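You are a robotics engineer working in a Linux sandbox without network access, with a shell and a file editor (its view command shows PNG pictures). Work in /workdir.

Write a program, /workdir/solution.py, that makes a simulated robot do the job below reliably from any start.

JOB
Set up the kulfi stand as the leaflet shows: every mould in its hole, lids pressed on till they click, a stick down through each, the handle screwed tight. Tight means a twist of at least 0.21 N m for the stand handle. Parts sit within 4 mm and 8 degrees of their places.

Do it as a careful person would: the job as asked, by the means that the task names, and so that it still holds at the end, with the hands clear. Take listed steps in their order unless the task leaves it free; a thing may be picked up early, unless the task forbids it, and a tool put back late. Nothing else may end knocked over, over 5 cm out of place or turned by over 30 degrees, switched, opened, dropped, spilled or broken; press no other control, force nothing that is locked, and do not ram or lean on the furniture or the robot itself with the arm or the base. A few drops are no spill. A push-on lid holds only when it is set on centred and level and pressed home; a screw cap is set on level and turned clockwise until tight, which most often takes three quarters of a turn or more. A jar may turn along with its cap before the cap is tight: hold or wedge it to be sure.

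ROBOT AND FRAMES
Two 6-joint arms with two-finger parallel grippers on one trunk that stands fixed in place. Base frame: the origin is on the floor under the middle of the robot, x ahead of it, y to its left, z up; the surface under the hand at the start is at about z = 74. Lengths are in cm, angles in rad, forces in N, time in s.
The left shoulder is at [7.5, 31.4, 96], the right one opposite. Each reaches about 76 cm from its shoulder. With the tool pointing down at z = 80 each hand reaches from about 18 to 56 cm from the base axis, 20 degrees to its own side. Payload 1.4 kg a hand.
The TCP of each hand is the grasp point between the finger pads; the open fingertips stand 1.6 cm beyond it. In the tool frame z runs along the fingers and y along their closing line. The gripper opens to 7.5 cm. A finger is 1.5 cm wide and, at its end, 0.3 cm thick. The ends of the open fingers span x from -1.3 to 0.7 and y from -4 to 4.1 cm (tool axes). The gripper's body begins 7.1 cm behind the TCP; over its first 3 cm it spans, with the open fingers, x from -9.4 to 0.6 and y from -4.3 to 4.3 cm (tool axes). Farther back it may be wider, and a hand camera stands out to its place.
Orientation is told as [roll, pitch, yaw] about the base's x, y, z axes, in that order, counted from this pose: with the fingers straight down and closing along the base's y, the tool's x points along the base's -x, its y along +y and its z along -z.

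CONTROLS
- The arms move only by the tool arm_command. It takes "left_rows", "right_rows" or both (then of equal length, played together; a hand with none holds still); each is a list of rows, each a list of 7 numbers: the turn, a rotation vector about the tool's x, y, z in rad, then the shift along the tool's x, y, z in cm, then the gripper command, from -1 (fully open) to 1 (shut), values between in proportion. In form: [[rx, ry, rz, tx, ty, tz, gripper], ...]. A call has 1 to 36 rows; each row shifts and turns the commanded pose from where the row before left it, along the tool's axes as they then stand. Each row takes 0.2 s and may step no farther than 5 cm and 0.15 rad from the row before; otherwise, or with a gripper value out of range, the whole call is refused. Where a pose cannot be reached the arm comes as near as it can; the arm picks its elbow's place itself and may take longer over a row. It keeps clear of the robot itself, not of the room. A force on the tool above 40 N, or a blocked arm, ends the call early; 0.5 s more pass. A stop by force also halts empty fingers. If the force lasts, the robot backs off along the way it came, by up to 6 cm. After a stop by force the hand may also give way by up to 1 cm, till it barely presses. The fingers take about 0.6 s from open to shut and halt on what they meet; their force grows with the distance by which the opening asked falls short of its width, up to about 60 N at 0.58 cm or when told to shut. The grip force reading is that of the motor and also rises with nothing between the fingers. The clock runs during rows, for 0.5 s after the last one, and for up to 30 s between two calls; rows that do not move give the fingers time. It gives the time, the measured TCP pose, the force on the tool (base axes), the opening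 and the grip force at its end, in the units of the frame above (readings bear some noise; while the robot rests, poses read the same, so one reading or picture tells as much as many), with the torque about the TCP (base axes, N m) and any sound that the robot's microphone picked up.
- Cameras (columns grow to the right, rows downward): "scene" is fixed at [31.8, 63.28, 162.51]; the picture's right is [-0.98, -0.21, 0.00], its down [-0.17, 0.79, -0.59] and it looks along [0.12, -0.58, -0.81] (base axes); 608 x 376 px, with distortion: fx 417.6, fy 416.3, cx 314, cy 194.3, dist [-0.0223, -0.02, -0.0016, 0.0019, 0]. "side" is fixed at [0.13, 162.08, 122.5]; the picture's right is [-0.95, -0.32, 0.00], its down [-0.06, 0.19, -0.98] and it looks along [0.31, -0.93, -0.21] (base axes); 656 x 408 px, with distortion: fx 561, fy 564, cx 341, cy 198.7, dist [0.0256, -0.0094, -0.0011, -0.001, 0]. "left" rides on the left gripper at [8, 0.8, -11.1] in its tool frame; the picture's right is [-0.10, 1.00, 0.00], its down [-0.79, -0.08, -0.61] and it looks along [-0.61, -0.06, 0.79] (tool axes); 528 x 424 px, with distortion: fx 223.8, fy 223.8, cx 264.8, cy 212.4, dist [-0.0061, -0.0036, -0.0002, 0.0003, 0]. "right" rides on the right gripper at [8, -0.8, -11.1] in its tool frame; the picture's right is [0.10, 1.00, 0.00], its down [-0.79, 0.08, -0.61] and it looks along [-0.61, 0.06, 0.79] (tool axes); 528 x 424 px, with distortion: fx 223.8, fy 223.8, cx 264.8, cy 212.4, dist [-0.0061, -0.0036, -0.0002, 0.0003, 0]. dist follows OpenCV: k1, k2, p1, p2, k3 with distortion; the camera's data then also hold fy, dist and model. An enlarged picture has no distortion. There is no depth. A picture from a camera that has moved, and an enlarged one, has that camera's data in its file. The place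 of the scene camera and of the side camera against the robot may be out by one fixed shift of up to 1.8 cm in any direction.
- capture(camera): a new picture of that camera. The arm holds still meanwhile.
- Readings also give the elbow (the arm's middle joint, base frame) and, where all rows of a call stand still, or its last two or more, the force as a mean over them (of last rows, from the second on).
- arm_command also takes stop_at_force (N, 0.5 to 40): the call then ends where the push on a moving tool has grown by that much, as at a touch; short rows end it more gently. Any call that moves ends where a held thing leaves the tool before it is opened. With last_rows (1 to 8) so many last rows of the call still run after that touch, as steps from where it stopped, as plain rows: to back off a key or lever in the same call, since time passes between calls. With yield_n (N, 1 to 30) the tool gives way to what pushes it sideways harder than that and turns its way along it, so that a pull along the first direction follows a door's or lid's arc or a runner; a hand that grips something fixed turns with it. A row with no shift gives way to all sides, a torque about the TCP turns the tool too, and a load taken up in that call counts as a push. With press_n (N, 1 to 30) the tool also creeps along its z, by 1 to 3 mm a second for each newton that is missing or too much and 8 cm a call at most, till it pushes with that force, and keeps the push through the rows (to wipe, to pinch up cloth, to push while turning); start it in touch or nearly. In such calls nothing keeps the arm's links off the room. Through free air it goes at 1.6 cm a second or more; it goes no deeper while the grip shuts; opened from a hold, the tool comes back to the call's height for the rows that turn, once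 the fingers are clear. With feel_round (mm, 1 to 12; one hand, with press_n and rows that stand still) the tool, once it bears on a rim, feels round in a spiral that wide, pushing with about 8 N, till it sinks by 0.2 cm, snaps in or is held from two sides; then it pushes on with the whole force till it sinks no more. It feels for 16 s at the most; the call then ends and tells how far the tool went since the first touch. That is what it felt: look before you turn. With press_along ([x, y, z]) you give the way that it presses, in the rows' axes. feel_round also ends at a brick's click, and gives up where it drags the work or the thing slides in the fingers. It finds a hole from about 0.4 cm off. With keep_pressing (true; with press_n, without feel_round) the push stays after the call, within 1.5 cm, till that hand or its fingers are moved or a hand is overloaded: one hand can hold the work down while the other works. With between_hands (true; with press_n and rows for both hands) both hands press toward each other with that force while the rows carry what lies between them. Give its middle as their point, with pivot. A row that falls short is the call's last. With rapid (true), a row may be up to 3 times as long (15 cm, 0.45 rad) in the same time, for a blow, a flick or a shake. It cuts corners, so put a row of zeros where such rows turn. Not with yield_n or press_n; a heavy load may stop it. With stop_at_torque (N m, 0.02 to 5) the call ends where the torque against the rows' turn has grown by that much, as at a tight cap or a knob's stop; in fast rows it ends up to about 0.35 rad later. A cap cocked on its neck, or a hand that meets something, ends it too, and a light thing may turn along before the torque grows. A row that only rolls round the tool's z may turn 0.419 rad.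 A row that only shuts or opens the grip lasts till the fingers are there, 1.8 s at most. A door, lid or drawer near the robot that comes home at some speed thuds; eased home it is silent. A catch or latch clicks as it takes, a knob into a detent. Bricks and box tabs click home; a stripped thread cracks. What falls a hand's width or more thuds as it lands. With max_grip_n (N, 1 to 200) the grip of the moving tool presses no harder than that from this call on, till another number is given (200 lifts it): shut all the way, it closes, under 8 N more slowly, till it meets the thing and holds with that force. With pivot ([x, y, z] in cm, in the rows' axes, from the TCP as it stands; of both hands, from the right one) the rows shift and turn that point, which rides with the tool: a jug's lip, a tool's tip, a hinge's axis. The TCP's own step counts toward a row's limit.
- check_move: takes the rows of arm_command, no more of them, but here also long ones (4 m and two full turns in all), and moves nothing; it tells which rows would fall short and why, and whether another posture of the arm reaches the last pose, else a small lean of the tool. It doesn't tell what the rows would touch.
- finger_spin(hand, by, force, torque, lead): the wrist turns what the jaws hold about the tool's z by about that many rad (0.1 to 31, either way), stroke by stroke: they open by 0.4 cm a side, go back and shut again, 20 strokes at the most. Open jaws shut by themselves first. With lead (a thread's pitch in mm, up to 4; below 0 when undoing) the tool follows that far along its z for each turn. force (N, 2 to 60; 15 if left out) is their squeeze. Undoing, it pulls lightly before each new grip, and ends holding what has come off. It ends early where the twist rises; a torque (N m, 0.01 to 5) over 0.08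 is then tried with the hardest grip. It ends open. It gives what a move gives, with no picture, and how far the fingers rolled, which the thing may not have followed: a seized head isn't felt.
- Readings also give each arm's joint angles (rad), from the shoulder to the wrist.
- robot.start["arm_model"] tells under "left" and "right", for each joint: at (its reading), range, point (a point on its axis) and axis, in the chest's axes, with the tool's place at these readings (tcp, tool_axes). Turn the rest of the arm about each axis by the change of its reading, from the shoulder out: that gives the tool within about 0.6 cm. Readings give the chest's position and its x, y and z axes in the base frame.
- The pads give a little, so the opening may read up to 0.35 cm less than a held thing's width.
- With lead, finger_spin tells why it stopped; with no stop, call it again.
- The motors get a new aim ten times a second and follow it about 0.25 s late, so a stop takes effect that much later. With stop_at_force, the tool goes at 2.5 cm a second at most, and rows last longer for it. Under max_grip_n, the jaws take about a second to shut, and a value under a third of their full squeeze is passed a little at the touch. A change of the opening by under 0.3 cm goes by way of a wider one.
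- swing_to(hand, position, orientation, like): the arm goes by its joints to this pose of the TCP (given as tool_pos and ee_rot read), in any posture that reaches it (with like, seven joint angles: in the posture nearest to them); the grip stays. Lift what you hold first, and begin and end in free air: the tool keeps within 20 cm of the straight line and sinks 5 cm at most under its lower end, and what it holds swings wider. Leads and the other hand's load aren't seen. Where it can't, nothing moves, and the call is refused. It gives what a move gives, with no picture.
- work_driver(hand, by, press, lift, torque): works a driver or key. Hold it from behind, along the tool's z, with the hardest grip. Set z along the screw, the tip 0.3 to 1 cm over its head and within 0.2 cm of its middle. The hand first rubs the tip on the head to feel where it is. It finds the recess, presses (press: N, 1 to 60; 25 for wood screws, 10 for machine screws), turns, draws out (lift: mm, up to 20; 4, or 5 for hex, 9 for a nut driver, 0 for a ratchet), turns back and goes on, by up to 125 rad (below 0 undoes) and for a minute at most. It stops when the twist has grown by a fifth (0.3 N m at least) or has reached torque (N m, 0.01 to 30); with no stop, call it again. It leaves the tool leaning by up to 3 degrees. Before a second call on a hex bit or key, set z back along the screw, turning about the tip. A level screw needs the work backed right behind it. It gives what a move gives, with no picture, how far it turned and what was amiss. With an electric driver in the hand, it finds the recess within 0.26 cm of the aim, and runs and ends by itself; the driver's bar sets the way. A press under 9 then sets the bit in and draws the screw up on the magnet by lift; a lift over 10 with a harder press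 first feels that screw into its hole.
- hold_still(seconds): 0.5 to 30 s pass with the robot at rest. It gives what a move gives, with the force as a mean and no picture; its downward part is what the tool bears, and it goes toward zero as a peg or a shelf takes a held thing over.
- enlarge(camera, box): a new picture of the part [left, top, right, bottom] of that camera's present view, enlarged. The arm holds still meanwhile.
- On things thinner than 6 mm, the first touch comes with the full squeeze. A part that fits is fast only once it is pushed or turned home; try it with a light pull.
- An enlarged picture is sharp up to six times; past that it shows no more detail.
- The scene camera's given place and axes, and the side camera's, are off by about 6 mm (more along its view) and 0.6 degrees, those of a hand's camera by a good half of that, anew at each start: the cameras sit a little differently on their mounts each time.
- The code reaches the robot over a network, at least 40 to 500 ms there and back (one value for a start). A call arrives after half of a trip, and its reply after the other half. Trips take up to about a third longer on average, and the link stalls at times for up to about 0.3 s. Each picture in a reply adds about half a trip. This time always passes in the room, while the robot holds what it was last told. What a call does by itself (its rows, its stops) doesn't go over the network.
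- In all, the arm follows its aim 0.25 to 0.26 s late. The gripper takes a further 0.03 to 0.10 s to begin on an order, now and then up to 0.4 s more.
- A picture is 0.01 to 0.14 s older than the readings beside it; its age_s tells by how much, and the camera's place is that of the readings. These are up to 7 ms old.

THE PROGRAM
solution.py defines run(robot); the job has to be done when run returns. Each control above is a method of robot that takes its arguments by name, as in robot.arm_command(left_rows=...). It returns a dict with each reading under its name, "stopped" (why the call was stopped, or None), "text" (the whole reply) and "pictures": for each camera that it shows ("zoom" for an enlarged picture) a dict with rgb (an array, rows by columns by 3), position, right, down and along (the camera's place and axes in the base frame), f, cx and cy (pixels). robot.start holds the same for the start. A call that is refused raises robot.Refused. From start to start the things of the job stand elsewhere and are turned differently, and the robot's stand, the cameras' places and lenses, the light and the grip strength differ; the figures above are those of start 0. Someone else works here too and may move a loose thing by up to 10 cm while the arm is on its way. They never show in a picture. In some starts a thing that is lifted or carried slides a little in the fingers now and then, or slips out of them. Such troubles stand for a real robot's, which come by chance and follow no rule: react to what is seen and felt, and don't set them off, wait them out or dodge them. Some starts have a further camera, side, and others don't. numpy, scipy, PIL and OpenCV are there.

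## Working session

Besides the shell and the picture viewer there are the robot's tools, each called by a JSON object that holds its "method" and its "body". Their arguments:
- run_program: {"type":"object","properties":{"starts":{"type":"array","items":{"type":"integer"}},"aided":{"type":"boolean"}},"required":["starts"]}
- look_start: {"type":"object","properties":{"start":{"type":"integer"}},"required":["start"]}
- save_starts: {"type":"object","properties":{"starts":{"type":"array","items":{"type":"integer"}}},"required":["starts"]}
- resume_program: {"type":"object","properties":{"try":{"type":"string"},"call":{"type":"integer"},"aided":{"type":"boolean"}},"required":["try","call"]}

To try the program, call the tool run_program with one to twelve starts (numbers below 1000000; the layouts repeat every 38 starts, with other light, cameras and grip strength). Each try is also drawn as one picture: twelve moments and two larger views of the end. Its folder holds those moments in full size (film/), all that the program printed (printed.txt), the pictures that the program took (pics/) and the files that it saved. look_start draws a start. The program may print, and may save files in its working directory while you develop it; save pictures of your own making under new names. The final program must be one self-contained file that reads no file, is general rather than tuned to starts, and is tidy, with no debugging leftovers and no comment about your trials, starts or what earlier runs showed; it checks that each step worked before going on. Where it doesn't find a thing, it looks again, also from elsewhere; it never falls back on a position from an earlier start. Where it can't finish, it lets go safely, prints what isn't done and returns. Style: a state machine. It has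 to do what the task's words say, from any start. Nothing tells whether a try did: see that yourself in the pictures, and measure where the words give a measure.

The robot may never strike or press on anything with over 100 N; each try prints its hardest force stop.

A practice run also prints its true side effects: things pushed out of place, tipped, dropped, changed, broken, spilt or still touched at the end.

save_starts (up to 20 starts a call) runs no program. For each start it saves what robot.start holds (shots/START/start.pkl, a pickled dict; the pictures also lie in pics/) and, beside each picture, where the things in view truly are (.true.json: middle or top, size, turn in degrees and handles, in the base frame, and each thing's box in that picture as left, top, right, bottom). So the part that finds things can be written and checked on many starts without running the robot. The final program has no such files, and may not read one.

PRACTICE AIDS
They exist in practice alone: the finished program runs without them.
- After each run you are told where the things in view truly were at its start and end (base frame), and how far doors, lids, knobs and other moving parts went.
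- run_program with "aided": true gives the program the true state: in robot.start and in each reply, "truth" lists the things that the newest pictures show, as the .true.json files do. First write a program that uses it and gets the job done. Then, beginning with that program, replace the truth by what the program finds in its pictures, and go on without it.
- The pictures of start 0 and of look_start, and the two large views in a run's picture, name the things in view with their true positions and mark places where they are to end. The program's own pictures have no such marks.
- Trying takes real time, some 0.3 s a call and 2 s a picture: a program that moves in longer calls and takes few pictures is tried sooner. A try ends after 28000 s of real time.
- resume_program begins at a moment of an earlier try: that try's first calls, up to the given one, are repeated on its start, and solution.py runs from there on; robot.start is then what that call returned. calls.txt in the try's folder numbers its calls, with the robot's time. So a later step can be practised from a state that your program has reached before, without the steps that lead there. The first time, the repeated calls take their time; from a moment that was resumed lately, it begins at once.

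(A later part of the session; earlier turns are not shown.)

{"method": "run_program", "body": {"starts": [19,20,22,23,24,25,26,27,28,29,31,32], "aided": true}}

```text
start 19: the program ran to its end; ended at 843 s after 643 calls; force stops 0; side effects: none; picture: runs/025_start19/film.png
truly, at the start (base frame, cm): kulfi stand middle [50.5, 7.7, 78.1], turned -87.0 degrees; holder plate middle [52.2, -25.2, 76.0], turned -74.0 degrees; kulfi mould middle [36.5, 40.2, 79.6], turned -90.0 degrees; kulfi mould middle [36.5, 32.0, 79.6], turned -90.0 degrees; kulfi mould middle [36.5, 23.8, 79.6], turned -90.0 degrees; kulfi mould middle [45.0, 40.2, 79.6], turned -90.0 degrees; kulfi mould middle [45.0, 32.0, 79.6], turned -90.0 degrees; kulfi mould middle [45.0, 23.8, 79.6], turned -90.0 degrees; bamboo stick middle [54.3, 42.2, 81.7], turned -90.0 degrees; bamboo stick middle [54.7, 38.0, 81.7], turned -90.0 degrees; bamboo stick middle [54.5, 34.0, 81.7], turned -90.0 degrees; bamboo stick middle [54.5, 30.0, 81.7], turned -90.0 degrees; bamboo stick middle [54.3, 26.0, 81.7], turned -90.0 degrees; bamboo stick middle [54.3, 22.2, 81.7], turned -90.0 degrees; mould lid middle [34.1, -8.2, 76.2], turned -88.0 degrees; mould lid middle [34.4, -16.0, 76.2], turned -88.0 degrees
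truly, at the end (base frame, cm): kulfi stand middle [37.8, 6.5, 78.1], turned -86.0 degrees; holder plate middle [37.8, 6.5, 80.0], turned -31.0 degrees; kulfi mould middle [43.0, 9.4, 78.7], turned -173.0 degrees; kulfi mould middle [43.0, 3.4, 78.7], turned -132.0 degrees; kulfi mould middle [37.8, 0.5, 78.7], turned -67.0 degrees; kulfi mould middle [32.7, 9.6, 78.7], turned -160.0 degrees; kulfi mould middle [32.6, 3.5, 78.7], turned -136.0 degrees; kulfi mould middle [38.0, 12.5, 78.7], turned -105.0 degrees; bamboo stick middle [32.7, 9.6, 81.1], turned -139.0 degrees; bamboo stick middle [38.0, 12.4, 81.1], turned -129.0 degrees; bamboo stick middle [32.7, 3.4, 81.1], turned -138.0 degrees; bamboo stick middle [43.1, 9.3, 81.1], turned -122.0 degrees; bamboo stick middle [37.8, 0.4, 81.1], turned -126.0 degrees; bamboo stick middle [43.0, 3.3, 81.1], turned -109.0 degrees; mould lid middle [32.7, 9.6, 83.1], turned -68.0 degrees; mould lid middle [43.0, 3.4, 83.1], turned -50.0 degrees
the stand is set up; the handle bore a twist of 0.45 N m

start 20: the program ran to its end; ended at 907 s after 644 calls; force stops 0; side effects: none; picture: runs/025_start20/film.png
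truly, at the start (base frame, cm): kulfi stand middle [46.2, 7.9, 78.1], turned -96.0 degrees; holder plate middle [51.5, -27.3, 76.0], turned -84.0 degrees; kulfi mould middle [36.5, 40.2, 79.6], turned -90.0 degrees; kulfi mould middle [36.5, 32.0, 79.6], turned -90.0 degrees; kulfi mould middle [36.5, 23.8, 79.6], turned -90.0 degrees; kulfi mould middle [45.0, 40.2, 79.6], turned -90.0 degrees; kulfi mould middle [45.0, 32.0, 79.6], turned -90.0 degrees; kulfi mould middle [45.0, 23.8, 79.6], turned -90.0 degrees; bamboo stick middle [54.3, 42.2, 81.7], turned -90.0 degrees; bamboo stick middle [54.7, 38.0, 81.7], turned -90.0 degrees; bamboo stick middle [54.5, 34.0, 81.7], turned -90.0 degrees; bamboo stick middle [54.5, 30.0, 81.7], turned -90.0 degrees; bamboo stick middle [54.3, 26.0, 81.7], turned -90.0 degrees; bamboo stick middle [54.3, 22.2, 81.7], turned -90.0 degrees; mould lid middle [36.4, -7.4, 76.2], turned -98.0 degrees; mould lid middle [35.4, -15.1, 76.2], turned -98.0 degrees
truly, at the end (base frame, cm): kulfi stand middle [39.8, 7.4, 78.1], turned -95.0 degrees; holder plate middle [39.8, 7.5, 80.0], turned -38.0 degrees; kulfi mould middle [39.0, 1.6, 78.7], turned -119.0 degrees; kulfi mould middle [44.5, 3.8, 78.7], turned -128.0 degrees; kulfi mould middle [45.3, 9.7, 78.7], turned -144.0 degrees; kulfi mould middle [35.0, 11.1, 78.7], turned -126.0 degrees; kulfi mould middle [40.5, 13.4, 78.7], turned -117.0 degrees; kulfi mould middle [34.3, 5.1, 78.7], turned -121.0 degrees; bamboo stick middle [35.0, 11.1, 81.1], turned -136.0 degrees; bamboo stick middle [34.3, 5.2, 81.1], turned -141.0 degrees; bamboo stick middle [40.5, 13.4, 81.1], turned -119.0 degrees; bamboo stick middle [39.1, 1.6, 81.1], turned -129.0 degrees; bamboo stick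 middle [45.3, 9.7, 81.1], turned -111.0 degrees; bamboo stick middle [44.6, 3.9, 81.1], turned -113.0 degrees; mould lid middle [35.0, 11.1, 83.1], turned -87.0 degrees; mould lid middle [44.5, 3.8, 83.1], turned -72.0 degrees
pick: the stand is not where it should be
the stand is set up; the handle bore a twist of 0.49 N m

start 22: the program ran to its end; ended at 837 s after 646 calls; force stops 0; side effects: none; picture: runs/025_start22/film.png
truly, at the start (base frame, cm): kulfi stand middle [49.8, 7.7, 78.1], turned -91.0 degrees; holder plate middle [50.1, -27.1, 76.0], turned -76.0 degrees; kulfi mould middle [34.1, 40.7, 79.6], turned -94.0 degrees; kulfi mould middle [33.6, 32.6, 79.6], turned -94.0 degrees; kulfi mould middle [33.1, 24.4, 79.6], turned -94.0 degrees; kulfi mould middle [42.6, 40.2, 79.6], turned -94.0 degrees; kulfi mould middle [42.1, 32.0, 79.6], turned -94.0 degrees; kulfi mould middle [41.6, 23.8, 79.6], turned -94.0 degrees; bamboo stick middle [52.0, 41.6, 81.7], turned -94.0 degrees; bamboo stick middle [52.1, 37.5, 81.7], turned -94.0 degrees; bamboo stick middle [51.7, 33.4, 81.7], turned -94.0 degrees; bamboo stick middle [51.6, 29.4, 81.7], turned -94.0 degrees; bamboo stick middle [51.0, 25.4, 81.7], turned -94.0 degrees; bamboo stick middle [50.8, 21.6, 81.7], turned -94.0 degrees; mould lid middle [32.8, -9.2, 76.2], turned -90.0 degrees; mould lid middle [32.7, -17.0, 76.2], turned -90.0 degrees
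truly, at the end (base frame, cm): kulfi stand middle [37.1, 6.7, 78.1], turned -87.0 degrees; holder plate middle [37.2, 6.7, 80.0], turned -25.0 degrees; kulfi mould middle [42.1, 10.1, 78.7], turned -171.0 degrees; kulfi mould middle [37.8, 0.8, 78.7], turned -89.0 degrees; kulfi mould middle [42.6, 4.1, 78.7], turned -114.0 degrees; kulfi mould middle [31.8, 9.3, 78.7], turned -110.0 degrees; kulfi mould middle [36.6, 12.6, 78.7], turned -121.0 degrees; kulfi mould middle [32.3, 3.4, 78.7], turned -125.0 degrees; bamboo stick middle [31.8, 9.3, 81.1], turned -140.0 degrees; bamboo stick middle [36.6, 12.6, 81.1], turned -127.0 degrees; bamboo stick middle [32.2, 3.4, 81.1], turned -139.0 degrees; bamboo stick middle [42.1, 10.0, 81.1], turned -118.0 degrees; bamboo stick middle [37.8, 0.7, 81.1], turned -126.0 degrees; bamboo stick middle [42.7, 4.1, 81.1], turned -112.0 degrees; mould lid middle [31.8, 9.3, 83.1], turned -67.0 degrees; mould lid middle [42.6, 4.1, 83.1], turned -49.0 degrees
the stand is set up; the handle bore a twist of 0.55 N m

start 23: the program ran to its end; ended at 937 s after 713 calls; force stops 0; side effects: none; picture: runs/025_start23/film.png
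truly, at the start (base frame, cm): kulfi stand middle [50.3, 5.3, 78.1], turned -96.0 degrees; holder plate middle [53.8, -28.4, 76.0], turned -80.0 degrees; kulfi mould middle [36.5, 40.2, 79.6], turned -90.0 degrees; kulfi mould middle [36.5, 32.0, 79.6], turned -90.0 degrees; kulfi mould middle [36.5, 23.8, 79.6], turned -90.0 degrees; kulfi mould middle [45.0, 40.2, 79.6], turned -90.0 degrees; kulfi mould middle [45.0, 32.0, 79.6], turned -90.0 degrees; kulfi mould middle [45.0, 23.8, 79.6], turned -90.0 degrees; bamboo stick middle [54.3, 42.2, 81.7], turned -90.0 degrees; bamboo stick middle [54.7, 38.0, 81.7], turned -90.0 degrees; bamboo stick middle [54.5, 34.0, 81.7], turned -90.0 degrees; bamboo stick middle [54.5, 30.0, 81.7], turned -90.0 degrees; bamboo stick middle [54.3, 26.0, 81.7], turned -90.0 degrees; bamboo stick middle [54.3, 22.2, 81.7], turned -90.0 degrees; mould lid middle [37.4, -9.7, 76.2], turned -94.0 degrees; mould lid middle [36.9, -17.4, 76.2], turned -94.0 degrees
truly, at the end (base frame, cm): kulfi stand middle [39.5, 6.2, 78.1], turned -101.0 degrees; holder plate middle [39.5, 6.1, 80.0], turned -31.0 degrees; kulfi mould middle [44.8, 9.0, 78.7], turned -172.0 degrees; kulfi mould middle [44.5, 3.0, 78.7], turned -127.0 degrees; kulfi mould middle [39.4, 0.1, 78.7], turned -69.0 degrees; kulfi mould middle [34.4, 9.3, 78.7], turned -161.0 degrees; kulfi mould middle [34.3, 3.2, 78.7], turned -136.0 degrees; kulfi mould middle [39.6, 12.1, 78.7], turned -107.0 degrees; bamboo stick middle [34.4, 9.3, 81.1], turned -141.0 degrees; bamboo stick middle [39.6, 12.1, 81.1], turned -127.0 degrees; bamboo stick middle [34.3, 3.1, 81.1], turned -138.0 degrees; bamboo stick middle [44.9, 8.9, 81.1], turned -117.0 degrees; bamboo stick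 middle [39.4, 0.0, 81.1], turned -124.0 degrees; bamboo stick middle [44.6, 3.0, 81.1], turned -108.0 degrees; mould lid middle [34.4, 9.3, 83.1], turned -71.0 degrees; mould lid middle [44.5, 3.0, 83.1], turned -53.0 degrees
release: the stand is not where it was
aim: the mould slipped out of the left hand
insert: the handle has caught on something
insert: the handle has caught on something
the stand is set up; the handle bore a twist of 0.46 N m

start 24: the program ran to its end; ended at 523 s after 291 calls; force stops 0; side effects: none; picture: runs/025_start24/film.png
truly, at the start (base frame, cm): kulfi stand middle [48.6, 6.5, 78.1], turned -85.0 degrees; holder plate middle [52.0, -26.9, 76.0], turned -72.0 degrees; kulfi mould middle [35.0, 39.8, 79.6], turned -87.0 degrees; kulfi mould middle [35.3, 31.6, 79.6], turned -87.0 degrees; kulfi mould middle [35.7, 23.4, 79.6], turned -87.0 degrees; kulfi mould middle [43.4, 40.2, 79.6], turned -87.0 degrees; kulfi mould middle [43.8, 32.0, 79.6], turned -87.0 degrees; kulfi mould middle [44.2, 23.8, 79.6], turned -87.0 degrees; bamboo stick middle [52.7, 42.6, 81.7], turned -87.0 degrees; bamboo stick middle [53.1, 38.4, 81.7], turned -87.0 degrees; bamboo stick middle [53.2, 34.4, 81.7], turned -87.0 degrees; bamboo stick middle [53.4, 30.5, 81.7], turned -87.0 degrees; bamboo stick middle [53.6, 26.5, 81.7], turned -87.0 degrees; bamboo stick middle [53.6, 22.6, 81.7], turned -87.0 degrees; mould lid middle [33.2, -10.6, 76.2], turned -86.0 degrees; mould lid middle [33.8, -18.4, 76.2], turned -86.0 degrees
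truly, at the end (base frame, cm): kulfi stand middle [36.3, 5.2, 78.1], turned -78.0 degrees; holder plate middle [36.3, 5.2, 80.0], turned -26.0 degrees; kulfi mould middle [41.2, 8.5, 78.7], turned -165.0 degrees; kulfi mould middle [41.8, 2.5, 78.7], turned -133.0 degrees; kulfi mould middle [36.7, -0.8, 78.7], turned -69.0 degrees; kulfi mould middle [36.0, 11.2, 78.7], turned -134.0 degrees; kulfi mould middle [31.3, 1.8, 78.7], turned -137.0 degrees; kulfi mould middle [44.1, 14.6, 75.8], turned -140.0 degrees; bamboo stick middle [52.7, 42.6, 81.7], turned -87.0 degrees; bamboo stick middle [53.0, 38.5, 81.7], turned -87.0 degrees; bamboo stick middle [53.2, 34.5, 81.7], turned -87.0 degrees; bamboo stick middle [53.4, 30.5, 81.7], turned -87.0 degrees; bamboo stick middle [53.6, 26.5, 81.7], turned -87.0 degrees; bamboo stick middle [53.6, 22.6, 81.7], turned -87.0 degrees; mould lid middle [33.2, -10.6, 76.2], turned -86.0 degrees; mould lid middle [33.8, -18.4, 76.2], turned -86.0 degrees
aim: the mould slipped out of the left hand
pick: the mould is not where it should be
not done: the handle is not tight; still to be placed: 0 plate, 1 mould, 6 lid, 6 stick, 1 handle

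start 25: the program ran to its end; ended at 865 s after 647 calls; force stops 0; side effects: none; picture: runs/025_start25/film.png
truly, at the start (base frame, cm): kulfi stand middle [49.7, 2.7, 78.1], turned -89.0 degrees; holder plate middle [56.3, -29.3, 76.0], turned -75.0 degrees; kulfi mould middle [36.5, 40.2, 79.6], turned -90.0 degrees; kulfi mould middle [36.5, 32.0, 79.6], turned -90.0 degrees; kulfi mould middle [36.5, 23.8, 79.6], turned -90.0 degrees; kulfi mould middle [45.0, 40.2, 79.6], turned -90.0 degrees; kulfi mould middle [45.0, 32.0, 79.6], turned -90.0 degrees; kulfi mould middle [45.0, 23.8, 79.6], turned -90.0 degrees; bamboo stick middle [54.3, 42.2, 81.7], turned -90.0 degrees; bamboo stick middle [54.7, 38.0, 81.7], turned -90.0 degrees; bamboo stick middle [54.5, 34.0, 81.7], turned -90.0 degrees; bamboo stick middle [54.5, 30.0, 81.7], turned -90.0 degrees; bamboo stick middle [54.3, 26.0, 81.7], turned -90.0 degrees; bamboo stick middle [54.3, 22.2, 81.7], turned -90.0 degrees; mould lid middle [38.7, -11.7, 76.2], turned -89.0 degrees; mould lid middle [38.7, -19.5, 76.2], turned -89.0 degrees
truly, at the end (base frame, cm): kulfi stand middle [39.6, 5.1, 78.1], turned -80.0 degrees; holder plate middle [39.6, 5.1, 80.0], turned -27.0 degrees; kulfi mould middle [44.7, 8.4, 78.7], turned -164.0 degrees; kulfi mould middle [45.0, 2.4, 78.7], turned -131.0 degrees; kulfi mould middle [40.0, -0.9, 78.7], turned -81.0 degrees; kulfi mould middle [34.4, 7.9, 78.7], turned -150.0 degrees; kulfi mould middle [34.6, 1.8, 78.7], turned -136.0 degrees; kulfi mould middle [39.4, 11.1, 78.7], turned -108.0 degrees; bamboo stick middle [34.4, 7.9, 81.1], turned -140.0 degrees; bamboo stick middle [39.4, 11.1, 81.1], turned -132.0 degrees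; bamboo stick middle [34.7, 1.8, 81.1], turned -142.0 degrees; bamboo stick middle [44.8, 8.4, 81.1], turned -118.0 degrees; bamboo stick middle [40.1, -0.9, 81.1], turned -125.0 degrees; bamboo stick middle [45.1, 2.4, 81.1], turned -114.0 degrees; mould lid middle [34.4, 7.9, 83.1], turned -64.0 degrees; mould lid middle [45.0, 2.4, 83.1], turned -46.0 degrees
the stand is set up; the handle bore a twist of 0.60 N m

start 26: the program ran to its end; ended at 1207 s after 669 calls; force stops 0; side effects: none; picture: runs/025_start26/film.png
truly, at the start (base frame, cm): kulfi stand middle [48.7, 7.4, 78.1], turned -93.0 degrees; holder plate middle [53.4, -27.7, 76.0], turned -83.0 degrees; kulfi mould middle [36.4, 39.6, 79.6], turned -88.0 degrees; kulfi mould middle [36.7, 31.4, 79.6], turned -88.0 degrees; kulfi mould middle [36.9, 23.2, 79.6], turned -88.0 degrees; kulfi mould middle [44.9, 39.9, 79.6], turned -88.0 degrees; kulfi mould middle [45.2, 31.7, 79.6], turned -88.0 degrees; kulfi mould middle [45.4, 23.5, 79.6], turned -88.0 degrees; bamboo stick middle [54.1, 42.1, 81.7], turned -88.0 degrees; bamboo stick middle [54.6, 38.0, 81.7], turned -88.0 degrees; bamboo stick middle [54.6, 34.0, 81.7], turned -88.0 degrees; bamboo stick middle [54.7, 30.0, 81.7], turned -88.0 degrees; bamboo stick middle [54.7, 26.0, 81.7], turned -88.0 degrees; bamboo stick middle [54.8, 22.1, 81.7], turned -88.0 degrees; mould lid middle [38.2, -8.0, 76.2], turned -97.0 degrees; mould lid middle [37.2, -15.7, 76.2], turned -97.0 degrees
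truly, at the end (base frame, cm): kulfi stand middle [39.8, 6.9, 78.1], turned -96.0 degrees; holder plate middle [39.8, 6.9, 80.0], turned -39.0 degrees; kulfi mould middle [38.9, 0.9, 78.7], turned -98.0 degrees; kulfi mould middle [44.4, 3.1, 78.7], turned -128.0 degrees; kulfi mould middle [45.4, 9.0, 78.7], turned -147.0 degrees; kulfi mould middle [35.1, 10.8, 78.7], turned -118.0 degrees; kulfi mould middle [40.8, 12.8, 78.7], turned -119.0 degrees; kulfi mould middle [34.2, 4.7, 78.7], turned -123.0 degrees; bamboo stick middle [35.1, 10.7, 81.1], turned -139.0 degrees; bamboo stick middle [34.2, 4.7, 81.1], turned -142.0 degrees; bamboo stick middle [40.8, 12.8, 81.1], turned -122.0 degrees; bamboo stick middle [38.9, 1.0, 81.1], turned -130.0 degrees; bamboo stick middle [45.4, 8.9, 81.1], turned -113.0 degrees; bamboo stick middle [44.4, 3.1, 81.1], turned -115.0 degrees; mould lid middle [35.1, 10.8, 83.1], turned -57.0 degrees; mould lid middle [44.4, 3.1, 83.1], turned -73.0 degrees
release: the stand is not where it was
insert: the lid has caught on something
the stand is set up; the handle bore a twist of 0.48 N m

start 27: the program ran to its end; ended at 321 s after 176 calls; force stops 0; side effects: none; picture: runs/025_start27/film.png
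truly, at the start (base frame, cm): kulfi stand middle [49.7, 7.5, 78.1], turned -89.0 degrees; holder plate middle [52.2, -27.3, 76.0], turned -84.0 degrees; kulfi mould middle [32.9, 39.5, 79.6], turned -88.0 degrees; kulfi mould middle [33.1, 31.3, 79.6], turned -88.0 degrees; kulfi mould middle [33.4, 23.1, 79.6], turned -88.0 degrees; kulfi mould middle [41.4, 39.7, 79.6], turned -88.0 degrees; kulfi mould middle [41.6, 31.5, 79.6], turned -88.0 degrees; kulfi mould middle [41.9, 23.3, 79.6], turned -88.0 degrees; bamboo stick middle [50.7, 41.9, 81.7], turned -88.0 degrees; bamboo stick middle [51.2, 37.8, 81.7], turned -88.0 degrees; bamboo stick middle [51.1, 33.8, 81.7], turned -88.0 degrees; bamboo stick middle [51.2, 29.8, 81.7], turned -88.0 degrees; bamboo stick middle [51.1, 25.8, 81.7], turned -88.0 degrees; bamboo stick middle [51.2, 22.0, 81.7], turned -88.0 degrees; mould lid middle [37.3, -7.5, 76.2], turned -98.0 degrees; mould lid middle [36.2, -15.2, 76.2], turned -98.0 degrees
truly, at the end (base frame, cm): kulfi stand middle [36.8, 7.0, 78.1], turned -89.0 degrees; holder plate middle [36.8, 7.0, 80.0], turned -37.0 degrees; kulfi mould middle [32.9, 39.5, 79.6], turned -88.0 degrees; kulfi mould middle [33.1, 31.3, 79.6], turned -88.0 degrees; kulfi mould middle [33.4, 23.1, 79.6], turned -88.0 degrees; kulfi mould middle [41.4, 39.7, 79.6], turned -88.0 degrees; kulfi mould middle [41.6, 31.5, 79.6], turned -88.0 degrees; kulfi mould middle [41.9, 23.3, 79.6], turned -88.0 degrees; bamboo stick middle [50.7, 41.9, 81.7], turned -88.0 degrees; bamboo stick middle [51.2, 37.8, 81.7], turned -88.0 degrees; bamboo stick middle [51.1, 33.8, 81.7], turned -88.0 degrees; bamboo stick middle [51.2, 29.8, 81.7], turned -88.0 degrees; bamboo stick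 middle [51.1, 25.8, 81.7], turned -88.0 degrees; bamboo stick middle [51.2, 22.0, 81.7], turned -88.0 degrees; mould lid middle [37.3, -7.5, 76.2], turned -98.0 degrees; mould lid middle [36.2, -15.2, 76.2], turned -98.0 degrees
release: the stand is not where it was
not done: the handle is not tight; still to be placed: 1 plate, 6 mould, 6 lid, 6 stick, 1 handle

start 28: the program ran to its end; ended at 1081 s after 638 calls; force stops 0; side effects: none; picture: runs/025_start28/film.png
truly, at the start (base frame, cm): kulfi stand middle [48.1, 8.6, 78.1], turned -90.0 degrees; holder plate middle [53.9, -25.8, 76.0], turned -70.0 degrees; kulfi mould middle [36.6, 40.5, 79.6], turned -88.0 degrees; kulfi mould middle [36.8, 32.3, 79.6], turned -88.0 degrees; kulfi mould middle [37.1, 24.1, 79.6], turned -88.0 degrees; kulfi mould middle [45.1, 40.7, 79.6], turned -88.0 degrees; kulfi mould middle [45.3, 32.5, 79.6], turned -88.0 degrees; kulfi mould middle [45.6, 24.3, 79.6], turned -88.0 degrees; bamboo stick middle [54.3, 43.0, 81.7], turned -88.0 degrees; bamboo stick middle [54.7, 38.8, 81.7], turned -88.0 degrees; bamboo stick middle [54.8, 34.8, 81.7], turned -88.0 degrees; bamboo stick middle [54.9, 30.8, 81.7], turned -88.0 degrees; bamboo stick middle [54.8, 26.8, 81.7], turned -88.0 degrees; bamboo stick middle [54.9, 23.0, 81.7], turned -88.0 degrees; mould lid middle [34.8, -9.9, 76.2], turned -84.0 degrees; mould lid middle [35.6, -17.6, 76.2], turned -84.0 degrees
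truly, at the end (base frame, cm): kulfi stand middle [38.1, 5.5, 78.1], turned -89.0 degrees; holder plate middle [38.2, 5.5, 80.0], turned -23.0 degrees; kulfi mould middle [43.0, 9.0, 78.7], turned -165.0 degrees; kulfi mould middle [43.6, 3.1, 78.7], turned -128.0 degrees; kulfi mould middle [38.9, -0.5, 78.7], turned -68.0 degrees; kulfi mould middle [32.6, 7.9, 78.7], turned -152.0 degrees; kulfi mould middle [33.5, 1.8, 78.7], turned -136.0 degrees; kulfi mould middle [37.4, 11.4, 78.7], turned -108.0 degrees; bamboo stick middle [32.6, 7.9, 81.1], turned -142.0 degrees; bamboo stick middle [37.3, 11.4, 81.1], turned -128.0 degrees; bamboo stick middle [33.5, 1.9, 81.1], turned -138.0 degrees; bamboo stick middle [42.9, 9.0, 81.1], turned -117.0 degrees; bamboo stick middle [38.9, -0.6, 81.1], turned -125.0 degrees; bamboo stick middle [43.7, 3.1, 81.1], turned -113.0 degrees; mould lid middle [32.6, 7.9, 83.1], turned -73.0 degrees; mould lid middle [43.6, 3.1, 83.1], turned -43.0 degrees
the stand is set up; the handle bore a twist of 0.52 N m

start 29: the program ran to its end; ended at 602 s after 464 calls; force stops 0; side effects: none; picture: runs/025_start29/film.png
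truly, at the start (base frame, cm): kulfi stand middle [46.9, 5.0, 78.1], turned -92.0 degrees; holder plate middle [53.4, -27.2, 76.0], turned -75.0 degrees; kulfi mould middle [34.8, 39.2, 79.6], turned -86.0 degrees; kulfi mould middle [35.3, 31.0, 79.6], turned -86.0 degrees; kulfi mould middle [35.9, 22.8, 79.6], turned -86.0 degrees; kulfi mould middle [43.2, 39.8, 79.6], turned -86.0 degrees; kulfi mould middle [43.8, 31.6, 79.6], turned -86.0 degrees; kulfi mould middle [44.4, 23.4, 79.6], turned -86.0 degrees; bamboo stick middle [52.4, 42.4, 81.7], turned -86.0 degrees; bamboo stick middle [52.9, 38.3, 81.7], turned -86.0 degrees; bamboo stick middle [53.1, 34.3, 81.7], turned -86.0 degrees; bamboo stick middle [53.4, 30.3, 81.7], turned -86.0 degrees; bamboo stick middle [53.5, 26.2, 81.7], turned -86.0 degrees; bamboo stick middle [53.8, 22.4, 81.7], turned -86.0 degrees; mould lid middle [35.6, -9.8, 76.2], turned -89.0 degrees; mould lid middle [35.7, -17.6, 76.2], turned -89.0 degrees
truly, at the end (base frame, cm): kulfi stand middle [39.1, 5.3, 78.1], turned -92.0 degrees; holder plate middle [39.2, 5.3, 80.0], turned -28.0 degrees; kulfi mould middle [39.3, -0.7, 78.7], turned -108.0 degrees; kulfi mould middle [44.5, 2.4, 78.7], turned -127.0 degrees; kulfi mould middle [44.3, 8.5, 78.7], turned -143.0 degrees; kulfi mould middle [39.0, 11.4, 78.7], turned -133.0 degrees; kulfi mould middle [34.0, 2.1, 78.7], turned -134.0 degrees; kulfi mould middle [33.9, 8.1, 78.7], turned -125.0 degrees; bamboo stick middle [52.4, 42.4, 81.7], turned -86.0 degrees; bamboo stick middle [52.9, 38.3, 81.7], turned -86.0 degrees; bamboo stick middle [53.2, 34.3, 81.7], turned -86.0 degrees; bamboo stick middle [53.4, 30.3, 81.7], turned -86.0 degrees; bamboo stick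 middle [54.0, 26.3, 81.7], turned -80.0 degrees; bamboo stick middle [44.7, 2.2, 81.1], turned -120.0 degrees; mould lid middle [33.9, 8.1, 83.1], turned -80.0 degrees; mould lid middle [44.5, 2.4, 83.1], turned -54.0 degrees
insert: the plate has caught on something
release: the stick does not sit in its place
insert: the stick has caught on something
insert: the stick has caught on something
insert: the stick has caught on something
insert: the stick has caught on something
insert: the stick has caught on something
insert: the stick has caught on something
not done: the handle is not tight; still to be placed: 0 plate, 0 mould, 0 lid, 6 stick, 1 handle

start 31: the program ran to its end; ended at 846 s after 618 calls; force stops 0; side effects: none; picture: runs/025_start31/film.png
truly, at the start (base frame, cm): kulfi stand middle [50.3, 7.2, 78.1], turned -87.0 degrees; holder plate middle [55.9, -25.9, 76.0], turned -70.0 degrees; kulfi mould middle [36.5, 40.2, 79.6], turned -90.0 degrees; kulfi mould middle [36.5, 32.0, 79.6], turned -90.0 degrees; kulfi mould middle [36.5, 23.8, 79.6], turned -90.0 degrees; kulfi mould middle [45.0, 40.2, 79.6], turned -90.0 degrees; kulfi mould middle [45.0, 32.0, 79.6], turned -90.0 degrees; kulfi mould middle [45.0, 23.8, 79.6], turned -90.0 degrees; bamboo stick middle [54.3, 42.2, 81.7], turned -90.0 degrees; bamboo stick middle [54.7, 38.0, 81.7], turned -90.0 degrees; bamboo stick middle [54.5, 34.0, 81.7], turned -90.0 degrees; bamboo stick middle [54.5, 30.0, 81.7], turned -90.0 degrees; bamboo stick middle [54.3, 26.0, 81.7], turned -90.0 degrees; bamboo stick middle [54.3, 22.2, 81.7], turned -90.0 degrees; mould lid middle [36.5, -10.3, 76.2], turned -84.0 degrees; mould lid middle [37.4, -18.0, 76.2],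 turned -84.0 degrees
truly, at the end (base frame, cm): kulfi stand middle [39.6, 5.6, 78.1], turned -84.0 degrees; holder plate middle [39.6, 5.6, 80.0], turned -25.0 degrees; kulfi mould middle [44.6, 9.0, 78.7], turned -168.0 degrees; kulfi mould middle [45.0, 3.1, 78.7], turned -128.0 degrees; kulfi mould middle [40.2, -0.3, 78.7], turned -67.0 degrees; kulfi mould middle [34.2, 8.2, 78.7], turned -152.0 degrees; kulfi mould middle [34.8, 2.2, 78.7], turned -141.0 degrees; kulfi mould middle [39.2, 11.6, 78.7], turned -109.0 degrees; bamboo stick middle [34.3, 8.3, 81.1], turned -143.0 degrees; bamboo stick middle [39.3, 11.7, 81.1], turned -128.0 degrees; bamboo stick middle [34.8, 2.1, 81.1], turned -139.0 degrees; bamboo stick middle [44.6, 9.0, 81.1], turned -117.0 degrees; bamboo stick middle [40.3, -0.4, 81.1], turned -126.0 degrees; bamboo stick middle [45.0, 3.1, 81.1], turned -113.0 degrees; mould lid middle [34.2, 8.2, 83.1], turned -72.0 degrees; mould lid middle [45.0, 3.1, 83.1], turned -42.0 degrees
aim: the left hand cannot reach [44.4  3.2 98.1]
the stand is set up; the handle bore a twist of 0.51 N m

start 32: the program ran to its end; ended at 1033 s after 663 calls; force stops 0; side effects: none; picture: runs/025_start32/film.png
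truly, at the start (base frame, cm): kulfi stand middle [51.6, 7.1, 78.1], turned -90.0 degrees; holder plate middle [55.1, -27.9, 76.0], turned -81.0 degrees; kulfi mould middle [36.5, 40.2, 79.6], turned -90.0 degrees; kulfi mould middle [36.5, 32.0, 79.6], turned -90.0 degrees; kulfi mould middle [36.5, 23.8, 79.6], turned -90.0 degrees; kulfi mould middle [45.0, 40.2, 79.6], turned -90.0 degrees; kulfi mould middle [45.0, 32.0, 79.6], turned -90.0 degrees; kulfi mould middle [45.0, 23.8, 79.6], turned -90.0 degrees; bamboo stick middle [54.3, 42.2, 81.7], turned -90.0 degrees; bamboo stick middle [54.7, 38.0, 81.7], turned -90.0 degrees; bamboo stick middle [54.5, 34.0, 81.7], turned -90.0 degrees; bamboo stick middle [54.5, 30.0, 81.7], turned -90.0 degrees; bamboo stick middle [54.3, 26.0, 81.7], turned -90.0 degrees; bamboo stick middle [54.3, 22.2, 81.7], turned -90.0 degrees; mould lid middle [39.1, -8.8, 76.2], turned -95.0 degrees; mould lid middle [38.5, -16.6, 76.2], turned -95.0 degrees
truly, at the end (base frame, cm): kulfi stand middle [39.7, 6.9, 78.1], turned -90.0 degrees; holder plate middle [39.8, 6.9, 80.0], turned -35.0 degrees; kulfi mould middle [34.8, 10.4, 78.7], turned -164.0 degrees; kulfi mould middle [44.6, 3.3, 78.7], turned -130.0 degrees; kulfi mould middle [45.1, 9.3, 78.7], turned -147.0 degrees; kulfi mould middle [34.3, 4.4, 78.7], turned -148.0 degrees; kulfi mould middle [39.2, 0.8, 78.7], turned -85.0 degrees; kulfi mould middle [40.3, 12.8, 78.7], turned -109.0 degrees; bamboo stick middle [34.9, 10.3, 81.1], turned -140.0 degrees; bamboo stick middle [40.3, 12.8, 81.1], turned -129.0 degrees; bamboo stick middle [34.4, 4.3, 81.1], turned -138.0 degrees; bamboo stick middle [39.2, 0.8, 81.1], turned -132.0 degrees; bamboo stick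 middle [45.2, 9.3, 81.1], turned -113.0 degrees; bamboo stick middle [44.6, 3.3, 81.1], turned -111.0 degrees; mould lid middle [34.8, 10.4, 83.1], turned -53.0 degrees; mould lid middle [44.6, 3.3, 83.1], turned -67.0 degrees
aim: the right hand cannot reach [44.7  9.1 86.3]
the stand is set up; the handle bore a twist of 0.49 N m
```

```bash
cd /workdir; grep -vE 'STATE|guess' runs/025_start24/log.txt | grep -B14 -A40 "slipped" | cut -c1-190; ls runs/025_start24/film | head -20
```

```text
 136  244.3      lower [ 0.07 -0.02  0.23] [-2.77  3.5  -2.36 -3.68 -0.09 -0.95]
 137  246.6    in mould 1.2 [-0.01  0.01 -1.3 ] [-0.9  1.2 -0.3]
 138  249.4    in mould 5.56 [ 0.18 -0.08 -5.18] [-0.2 -0.2  2.3]
 142  252.9    look ['left', 'right'] mould 0.71 group 0.66 lid:0.53 lid:0.40 pla:0.67 wid:0.40 sta:0.58 mou:0.66 mou:0.95 mou:0.71 mou:0.59
 142  252.9 seated mould [-0.01 -0.09  0.03] miss 0.08 tilt 0.1
 142  252.9 choose mould [45.98 24.09 75.22] left [14. 20. 26. 32.]
 142  252.9    stance [14.  0.] 2.71
 144  258.1    look ['left'] mould 0.71 group 0.00 nar:0.92 mou:0.71 sti:0.44 sti:0.44 sti:0.17
 145  261.3      settle [ 0.03 -0.05 -0.29] [0. 0. 0. 0. 0. 0.]
 146  262.5      settle [-0.02 -0.04 -0.15] [-0.27  4.22  1.31 -5.12 -2.31 -0.48]
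 147  265.4    grip mould 4.27 16.0
 148  266.8    stance [14.  0.] 1.67
 149  269.5    [arm_command] stopped=stopped in row 9 (left hand): the held thing left the tool; the commanded pose is now the measured one ['stopped in row 9 (left hand): the held thing lef
 149  269.5    SLIP mould [38.96 13.8  86.19] 2.34 4.27
 149  269.5 TROUBLE aim the mould slipped out of the left hand
 154  274.1 inspect mould [-0.07  0.08  5.3 ] 0.12364619622125125 1.563990854826198
 156  280.5    try mould 0.4 [57.68 28.59 75.2 ] -> [57.72 28.75 75.2 ] 0.07 14
 156  280.5    try mould 0.36 [57.68 24.99 75.2 ] -> [57.72 24.89 75.2 ] -0.06 12
 158  283.9    try mould 0.43 [58.88 24.99 75.2 ] -> [58.78 25.36 75.2 ] 0.23 12
 158  283.9    try mould 0.39 [36.08 16.59 74.  ] -> [36.14 16.6  74.  ] 0.34 44
 158  283.9    try mould 0.37 [56.48 24.99 75.2 ] -> [56.52 25.   75.2 ] -0.16 10
 158  283.9    try mould 0.37 [43.58 16.89 74.  ] -> [43.63 16.92 74.  ] 0.36 40
 158  283.9    try mould 0.36 [38.48 16.29 74.  ] -> [38.55 16.05 74.  ] 0.35 42
 158  283.9    try mould 0.36 [51.08 17.49 74.  ] -> [51.04 17.57 74.  ] 0.35 33
 160  287.9    try mould 0.57 [56.48 28.89 75.2 ] -> [56.49 28.72 75.2 ] 0.39 5
 160  287.9    try mould 0.37 [43.28 16.59 74.  ] -> [43.01 16.72 74.  ] 0.34 32
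 162  291.1    try mould 0.36 [36.26 18.3  75.2 ] -> [36.29 18.12 75.2 ] 0.3 41
 164  294.3    try mould 0.57 [43.46 20.1  75.2 ] -> [43.3  20.43 75.2 ] 0.53 27
 164  294.3 choose mould [43.3  20.43 75.2 ] left [14. 20. 26. 32.]
 164  294.3    stance [14.  0.] 3.73
 166  297.9    look ['left'] mould 0.09 group 0.00 pla:0.93 nar:0.90 sti:0.35 mou:0.09
 166  297.9 TROUBLE pick the mould is not where it should be
 173  308.7    try mould 0.37 [42.1  18.93 75.2 ] -> [41.96 18.96 75.2 ] 0.25 39
 175  311.9    try mould 0.4 [37.   16.53 74.  ] -> [36.87 16.42 74.  ] 0.33 40
 175  311.9    try mould 0.39 [33.4  15.93 74.  ] -> [33.48 16.08 74.  ] 0.33 43
 175  311.9    try mould 0.37 [44.5  20.73 75.2 ] -> [44.42 20.76 75.2 ] 0.36 38
 175  311.9    try mould 0.35 [49.6  16.83 74.  ] -> [49.52 17.04 74.  ] 0.31 34
 175  311.9 choose mould [45.25 40.67 75.19] left [14. 20. 26. 32.]
 175  311.9    stance [14.  0.] 2.68
 177  316.2    look ['left'] mould 0.65 group 0.00 nar:0.84 mou:0.65 sti:0.23 sti:0.06 sti:0.23
 178  319.4      settle [-0.2  -0.06 -0.32] [0. 0. 0. 0. 0. 0.]
 179  320.5      settle [ 0.02 -0.06 -0.  ] [-1.75  6.45 -2.36  4.92 -4.46  0.08]
 180  323.4    grip mould 4.23 16.7
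 181  326.1    stance [14.  0.] 1.66
 184  329.9    look ['left', 'right'] mould 0.71 group 0.71 lid:0.93 lid:0.95 lid:0.67 pla:0.80 sta:0.58 nar:0.88 mou:0.67 mou:0.60 mou:0.73 mou:0.58 mou:0.71 sti:0.69 sti:0.72 sti:0.73 sti:
 184  329.9    aim mould [-0.13  0.3   3.42] tilt 1.1 in hand [0.08 0.03 6.44]
 184  329.9      lower [-0.13  0.3   3.42] [0. 0. 0. 0. 0. 0.]
 185  335.4      lower [-0.14  0.06  1.34] [ 1.93  3.02 -0.88  1.41  1.    2.55]
 186  337.1      lower [-0.05  0.11  1.03] [-1.71  1.99 -5.42  4.46 -3.83  3.82]
 188  337.1    look ['left', 'right'] mould 0.65 group 0.68 pla:0.77 sta:0.53 nar:0.88 mou:0.65 mou:0.64 mou:0.71 mou:0.52 mou:0.65 sti:0.64 sti:0.70 sti:0.69 sti:0.76 sti:0.74
 188  337.1    aim mould [-0.1   0.06  0.95] tilt 0.3 in hand [0.13 0.04 6.41]
 188  337.1      lower [-0.1   0.06  0.95] [-2.77 -1.16 -1.9  -0.43 -7.76  1.81]
 189  341.9      lower [-0.05 -0.02  0.73] [-2.13 -0.81 -4.28  3.29 -7.94  2.01]
 190  343.0      lower [ 0.01 -0.08  0.63] [-2.42 -1.04 -1.45 -0.85 -7.44  1.09]
 191  344.1      lower [ 0.01 -0.05  0.27] [-3.13  0.55  3.79 -7.27 -6.92  0.4 ]
00_0s.png
01_29s.png
02_54s.png
03_78s.png
04_104s.png
05_134s.png
06_179s.png
07_225s.png
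08_280s.png
09_354s.png
10_441s.png
11_523s.png
```

View /workdir/runs/025_start24/film.png

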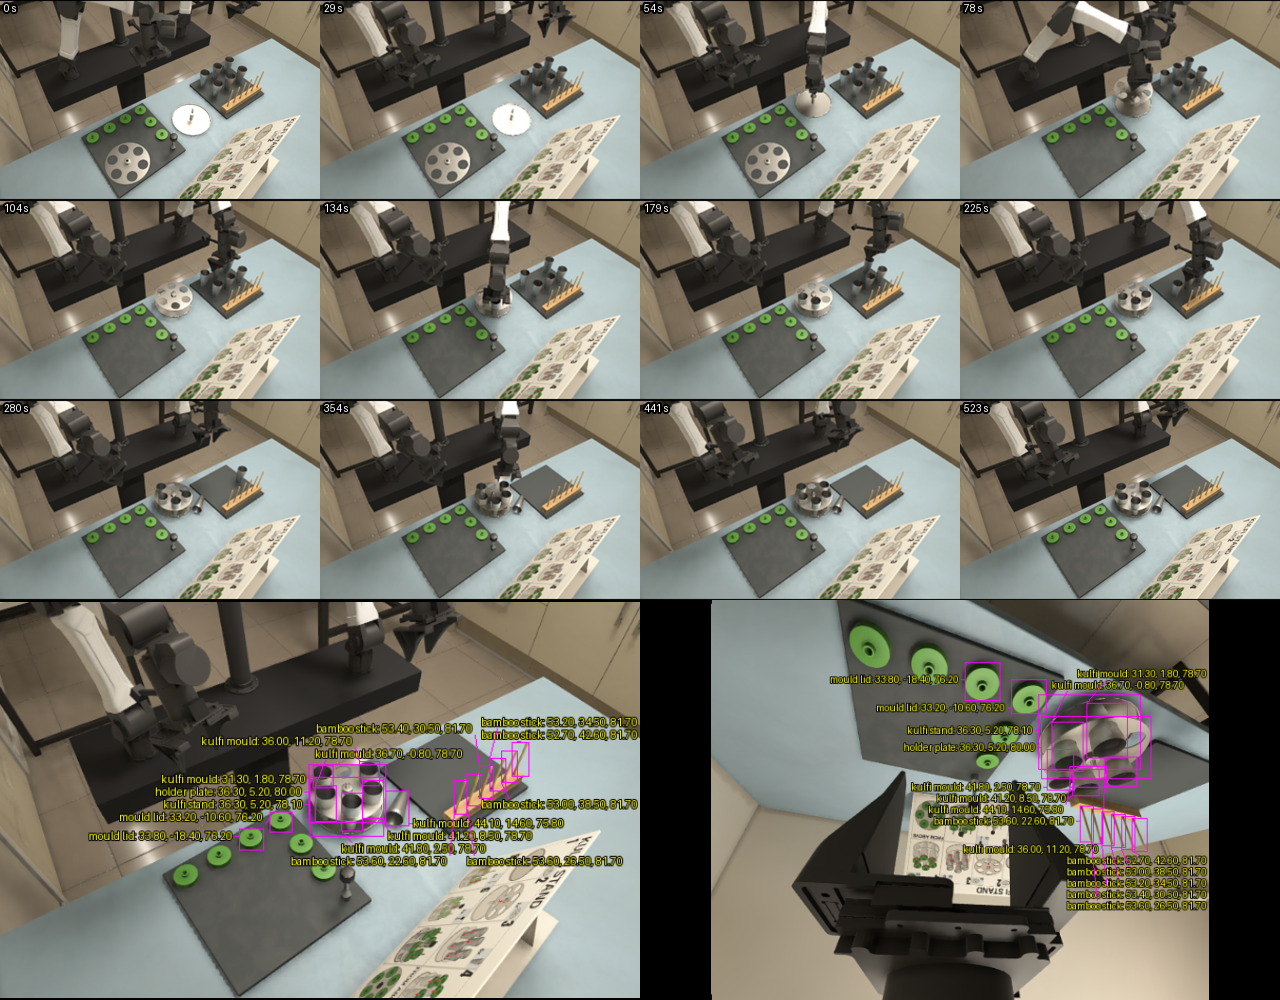

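```bash
cd /workdir && grep -h -B3 -A1 "SLIP" runs/02*/log.txt | grep -v STATE | cut -c1-150; echo; grep -vE 'STATE|guess' runs/025_start23/log.txt | grep -A8 "TROUBLE aim the mould slipped" | cut -c1-190; echo ==== 27; grep -vE 'STATE' runs/025_start27/log.txt | grep -B8 -A28 "TROUBLE release" | cut -c1-190
```

```text
 483  584.6      settle [-0.07  0.02 -0.  ] [  0.73  20.09 -26.    11.2   -4.98  -3.78]
 484  586.4    grip handle 2.57 35.3
 485  588.5    [arm_command] stopped=stopped in row 3 (right hand): the held thing left the tool; the commanded pose is now the measured one ['stopped
 485  588.5    SLIP handle [59.82 -8.95 76.04] 0.0 2.57
 485  588.5 TROUBLE pick the handle slipped out of the right hand
--
 441  705.2    stance [32.  0.] 2.44
 442  707.6    [arm_command] stopped=stopped in row 7 (right hand): the held thing left the tool; the commanded pose is now the measured one ['stopped
 442  707.6    SLIP handle [50.08 -3.25 86.13] 0.0 2.78
 442  707.6 TROUBLE aim the handle slipped out of the right hand
--
 187  255.8    stance [ 14. -20.] 0.43
 188  258.1    [arm_command] stopped=stopped in row 8 (left hand): the held thing left the tool; the commanded pose is now the measured one ['stopped 
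 188  258.1    SLIP mould [39.27 23.77 84.67] 2.16 4.22
 188  258.1 TROUBLE aim the mould slipped out of the left hand
--
 148  266.8    stance [14.  0.] 1.67
 149  269.5    [arm_command] stopped=stopped in row 9 (left hand): the held thing left the tool; the commanded pose is now the measured one ['stopped 
 149  269.5    SLIP mould [38.96 13.8  86.19] 2.34 4.27
 149  269.5 TROUBLE aim the mould slipped out of the left hand

 188  258.1 TROUBLE aim the mould slipped out of the left hand
 193  263.7    try mould 0.72 [43.54 34.6  75.2 ] -> [43.44 34.69 75.2 ] 0.73 41
 193  263.7 choose mould [43.44 34.69 75.2 ] left [14. 20. 26. 32.]
 193  263.7    stance [14.  0.] 3.55
 195  266.5    look ['left'] mould 0.70 group 0.00 nar:0.90 sti:-0.26 sti:-0.32 mou:0.70
 196  268.8      settle [ 0.01  0.13 -0.11] [0. 0. 0. 0. 0. 0.]
 197  269.6      settle [-0.02 -0.05 -0.04] [-1.8   2.21 -0.12 -1.58 -0.13 -3.78]
 198  272.4    grip mould 4.3 16.4
 199  273.4    stance [ 14. -20.] 0.43
==== 27
  50   70.3      lower [0.09 0.06 0.33] [-1.14 -7.09 -6.87 -4.89 -0.4   1.17]
  51   72.3      lower [-0.12 -0.04  0.45] [-0.07 -5.4  -4.59 -5.9   1.48  2.94]
  52   73.1      lower [0.01 0.04 0.41] [ -0.77  -7.71 -16.55   6.72   2.21   2.81]
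  53   73.9      lower [0.13 0.12 0.33] [-1.94 -7.39 -7.51 -3.36 -0.76  1.68]
  54   75.9    in plate 1.2 [-0.04 -0.17 -1.54] [ 0.   0.4 -0.5]
  55   77.8    in plate 3.3 [-0.01 -0.12 -2.87] [-0.1 -0.4  2.4]
  59   80.4       guess (0.1, 0.1, 0.02, 0.0) 0.829 [37.03  6.73 79.26]
  59   80.4    look ['right', 'left'] plate 0.83 group 0.36 lid:0.50 lid:0.73 lid:0.88 lid:0.88 lid:0.80 pla:0.83 wid:0.84 sta:0.36 han:0.49 nar:0.80 mou:0.82
  59   80.4 TROUBLE release the stand is not where it was
  64   86.5    regain 0.56 [34.31  7.17 73.98] [0. 0. 0.] 0.6476724077910667
  70   92.6       guess (0.2, 0.35, 0.06, np.float64(-0.0)) 0.09 [34.13  7.01 79.08]
  70   92.6       guess (0.2, 0.35, 0.06, np.float64(-0.8)) 0.029 [34.28  6.93 79.87]
  70   92.6       guess (0.2, 0.35, 0.06, np.float64(-1.6)) 0.021 [34.28  7.02 80.72]
  70   92.6       guess (0.2, 0.35, 0.06, np.float64(-2.4000000000000004)) 0.034 [34.11  7.13 81.73]
  70   92.6       guess (0.2, 0.35, 0.06, np.float64(-3.2)) 0.063 [34.04  7.15 82.41]
  70   92.6 inspect plate [ 0.01 -0.08 -0.2 ] 0.08982116469145497 1.683237426600941
  84  119.6       guess (0.0, 0.0, 0.0, 0.0) 0.092 [34.21  7.01 73.98]
  84  119.6       guess (0.8, 0.0, 0.0, 0.0) 0.094 [34.26  7.14 73.98]
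  84  119.6    weak stand [34.21  7.01 73.98] 0.09175834761598099 31.35
  84  119.6       guess (0.0, 0.0, 0.0, 0.0) 0.477 [33.64 23.   75.2 ]
  84  119.6       guess (0.8, 0.0, 0.0, 0.0) 0.488 [33.62 23.03 75.2 ]
  84  119.6    weak mould [33.64 23.   75.2 ] 0.47708578627024284 36.8
  84  119.6       guess (0.0, 0.0, 0.0, 0.0) 0.422 [51.58 37.82 75.21]
  84  119.6       guess (0.8, 0.0, 0.0, 0.0) 0.452 [51.76 38.17 75.21]
  84  119.6    weak stick [51.58 37.82 75.21] 0.42227675722723274 24.0
  84  119.6    try stand 0.36 [62.   3.6 74. ] -> [61.95  3.72 74.  ] 0.41 11
  84  119.6    try stand 0.36 [36.8  6.6 74. ] -> [36.8  6.6 74. ] 0.34 30
  84  119.6 right 0 lid:0.88 lid:0.88 lid:0.85 lid:0.82 lid:0.78 lid:0.74 wid:0.86 han:0.69 nar:0.79 mou:0.68 mou:0.50 mou:0.50 mou:0.48 mou:0.69 sti:0.56 sti:0.42 sti:0.56 sti:0.55 sti:0.56
  86  125.3 right 1 lid:0.95 lid:0.95 lid:0.92 lid:0.90 lid:0.88 lid:0.85 wid:0.94 han:0.70 nar:0.79 mou:0.71 sti:0.69 sti:0.42 sti:0.65 sti:0.67 sti:0.68
  88  130.1       guess (0.0, 0.0, 0.0, 0.0) 0.467 [33.48 31.25 75.19]
  88  130.1       guess (0.8, 0.0, 0.0, 0.0) 0.467 [33.5  31.26 75.19]
  88  130.1    weak mould [33.48 31.25 75.19] 0.4665191326952052 23.6
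  88  130.1       guess (0.0, 0.0, 0.0, 0.0) 0.425 [42.23 23.18 75.2 ]
  88  130.1       guess (0.8, 0.0, 0.0, 0.0) 0.436 [42.1  23.09 75.2 ]
  88  130.1    weak mould [42.23 23.18 75.2 ] 0.4252286992600221 28.5
  88  130.1       guess (0.0, 0.0, 0.0, 0.0) 0.37 [42.06 31.47 75.2 ]
  88  130.1       guess (0.8, 0.0, 0.0, 0.0) 0.422 [41.89 31.39 75.2 ]
```

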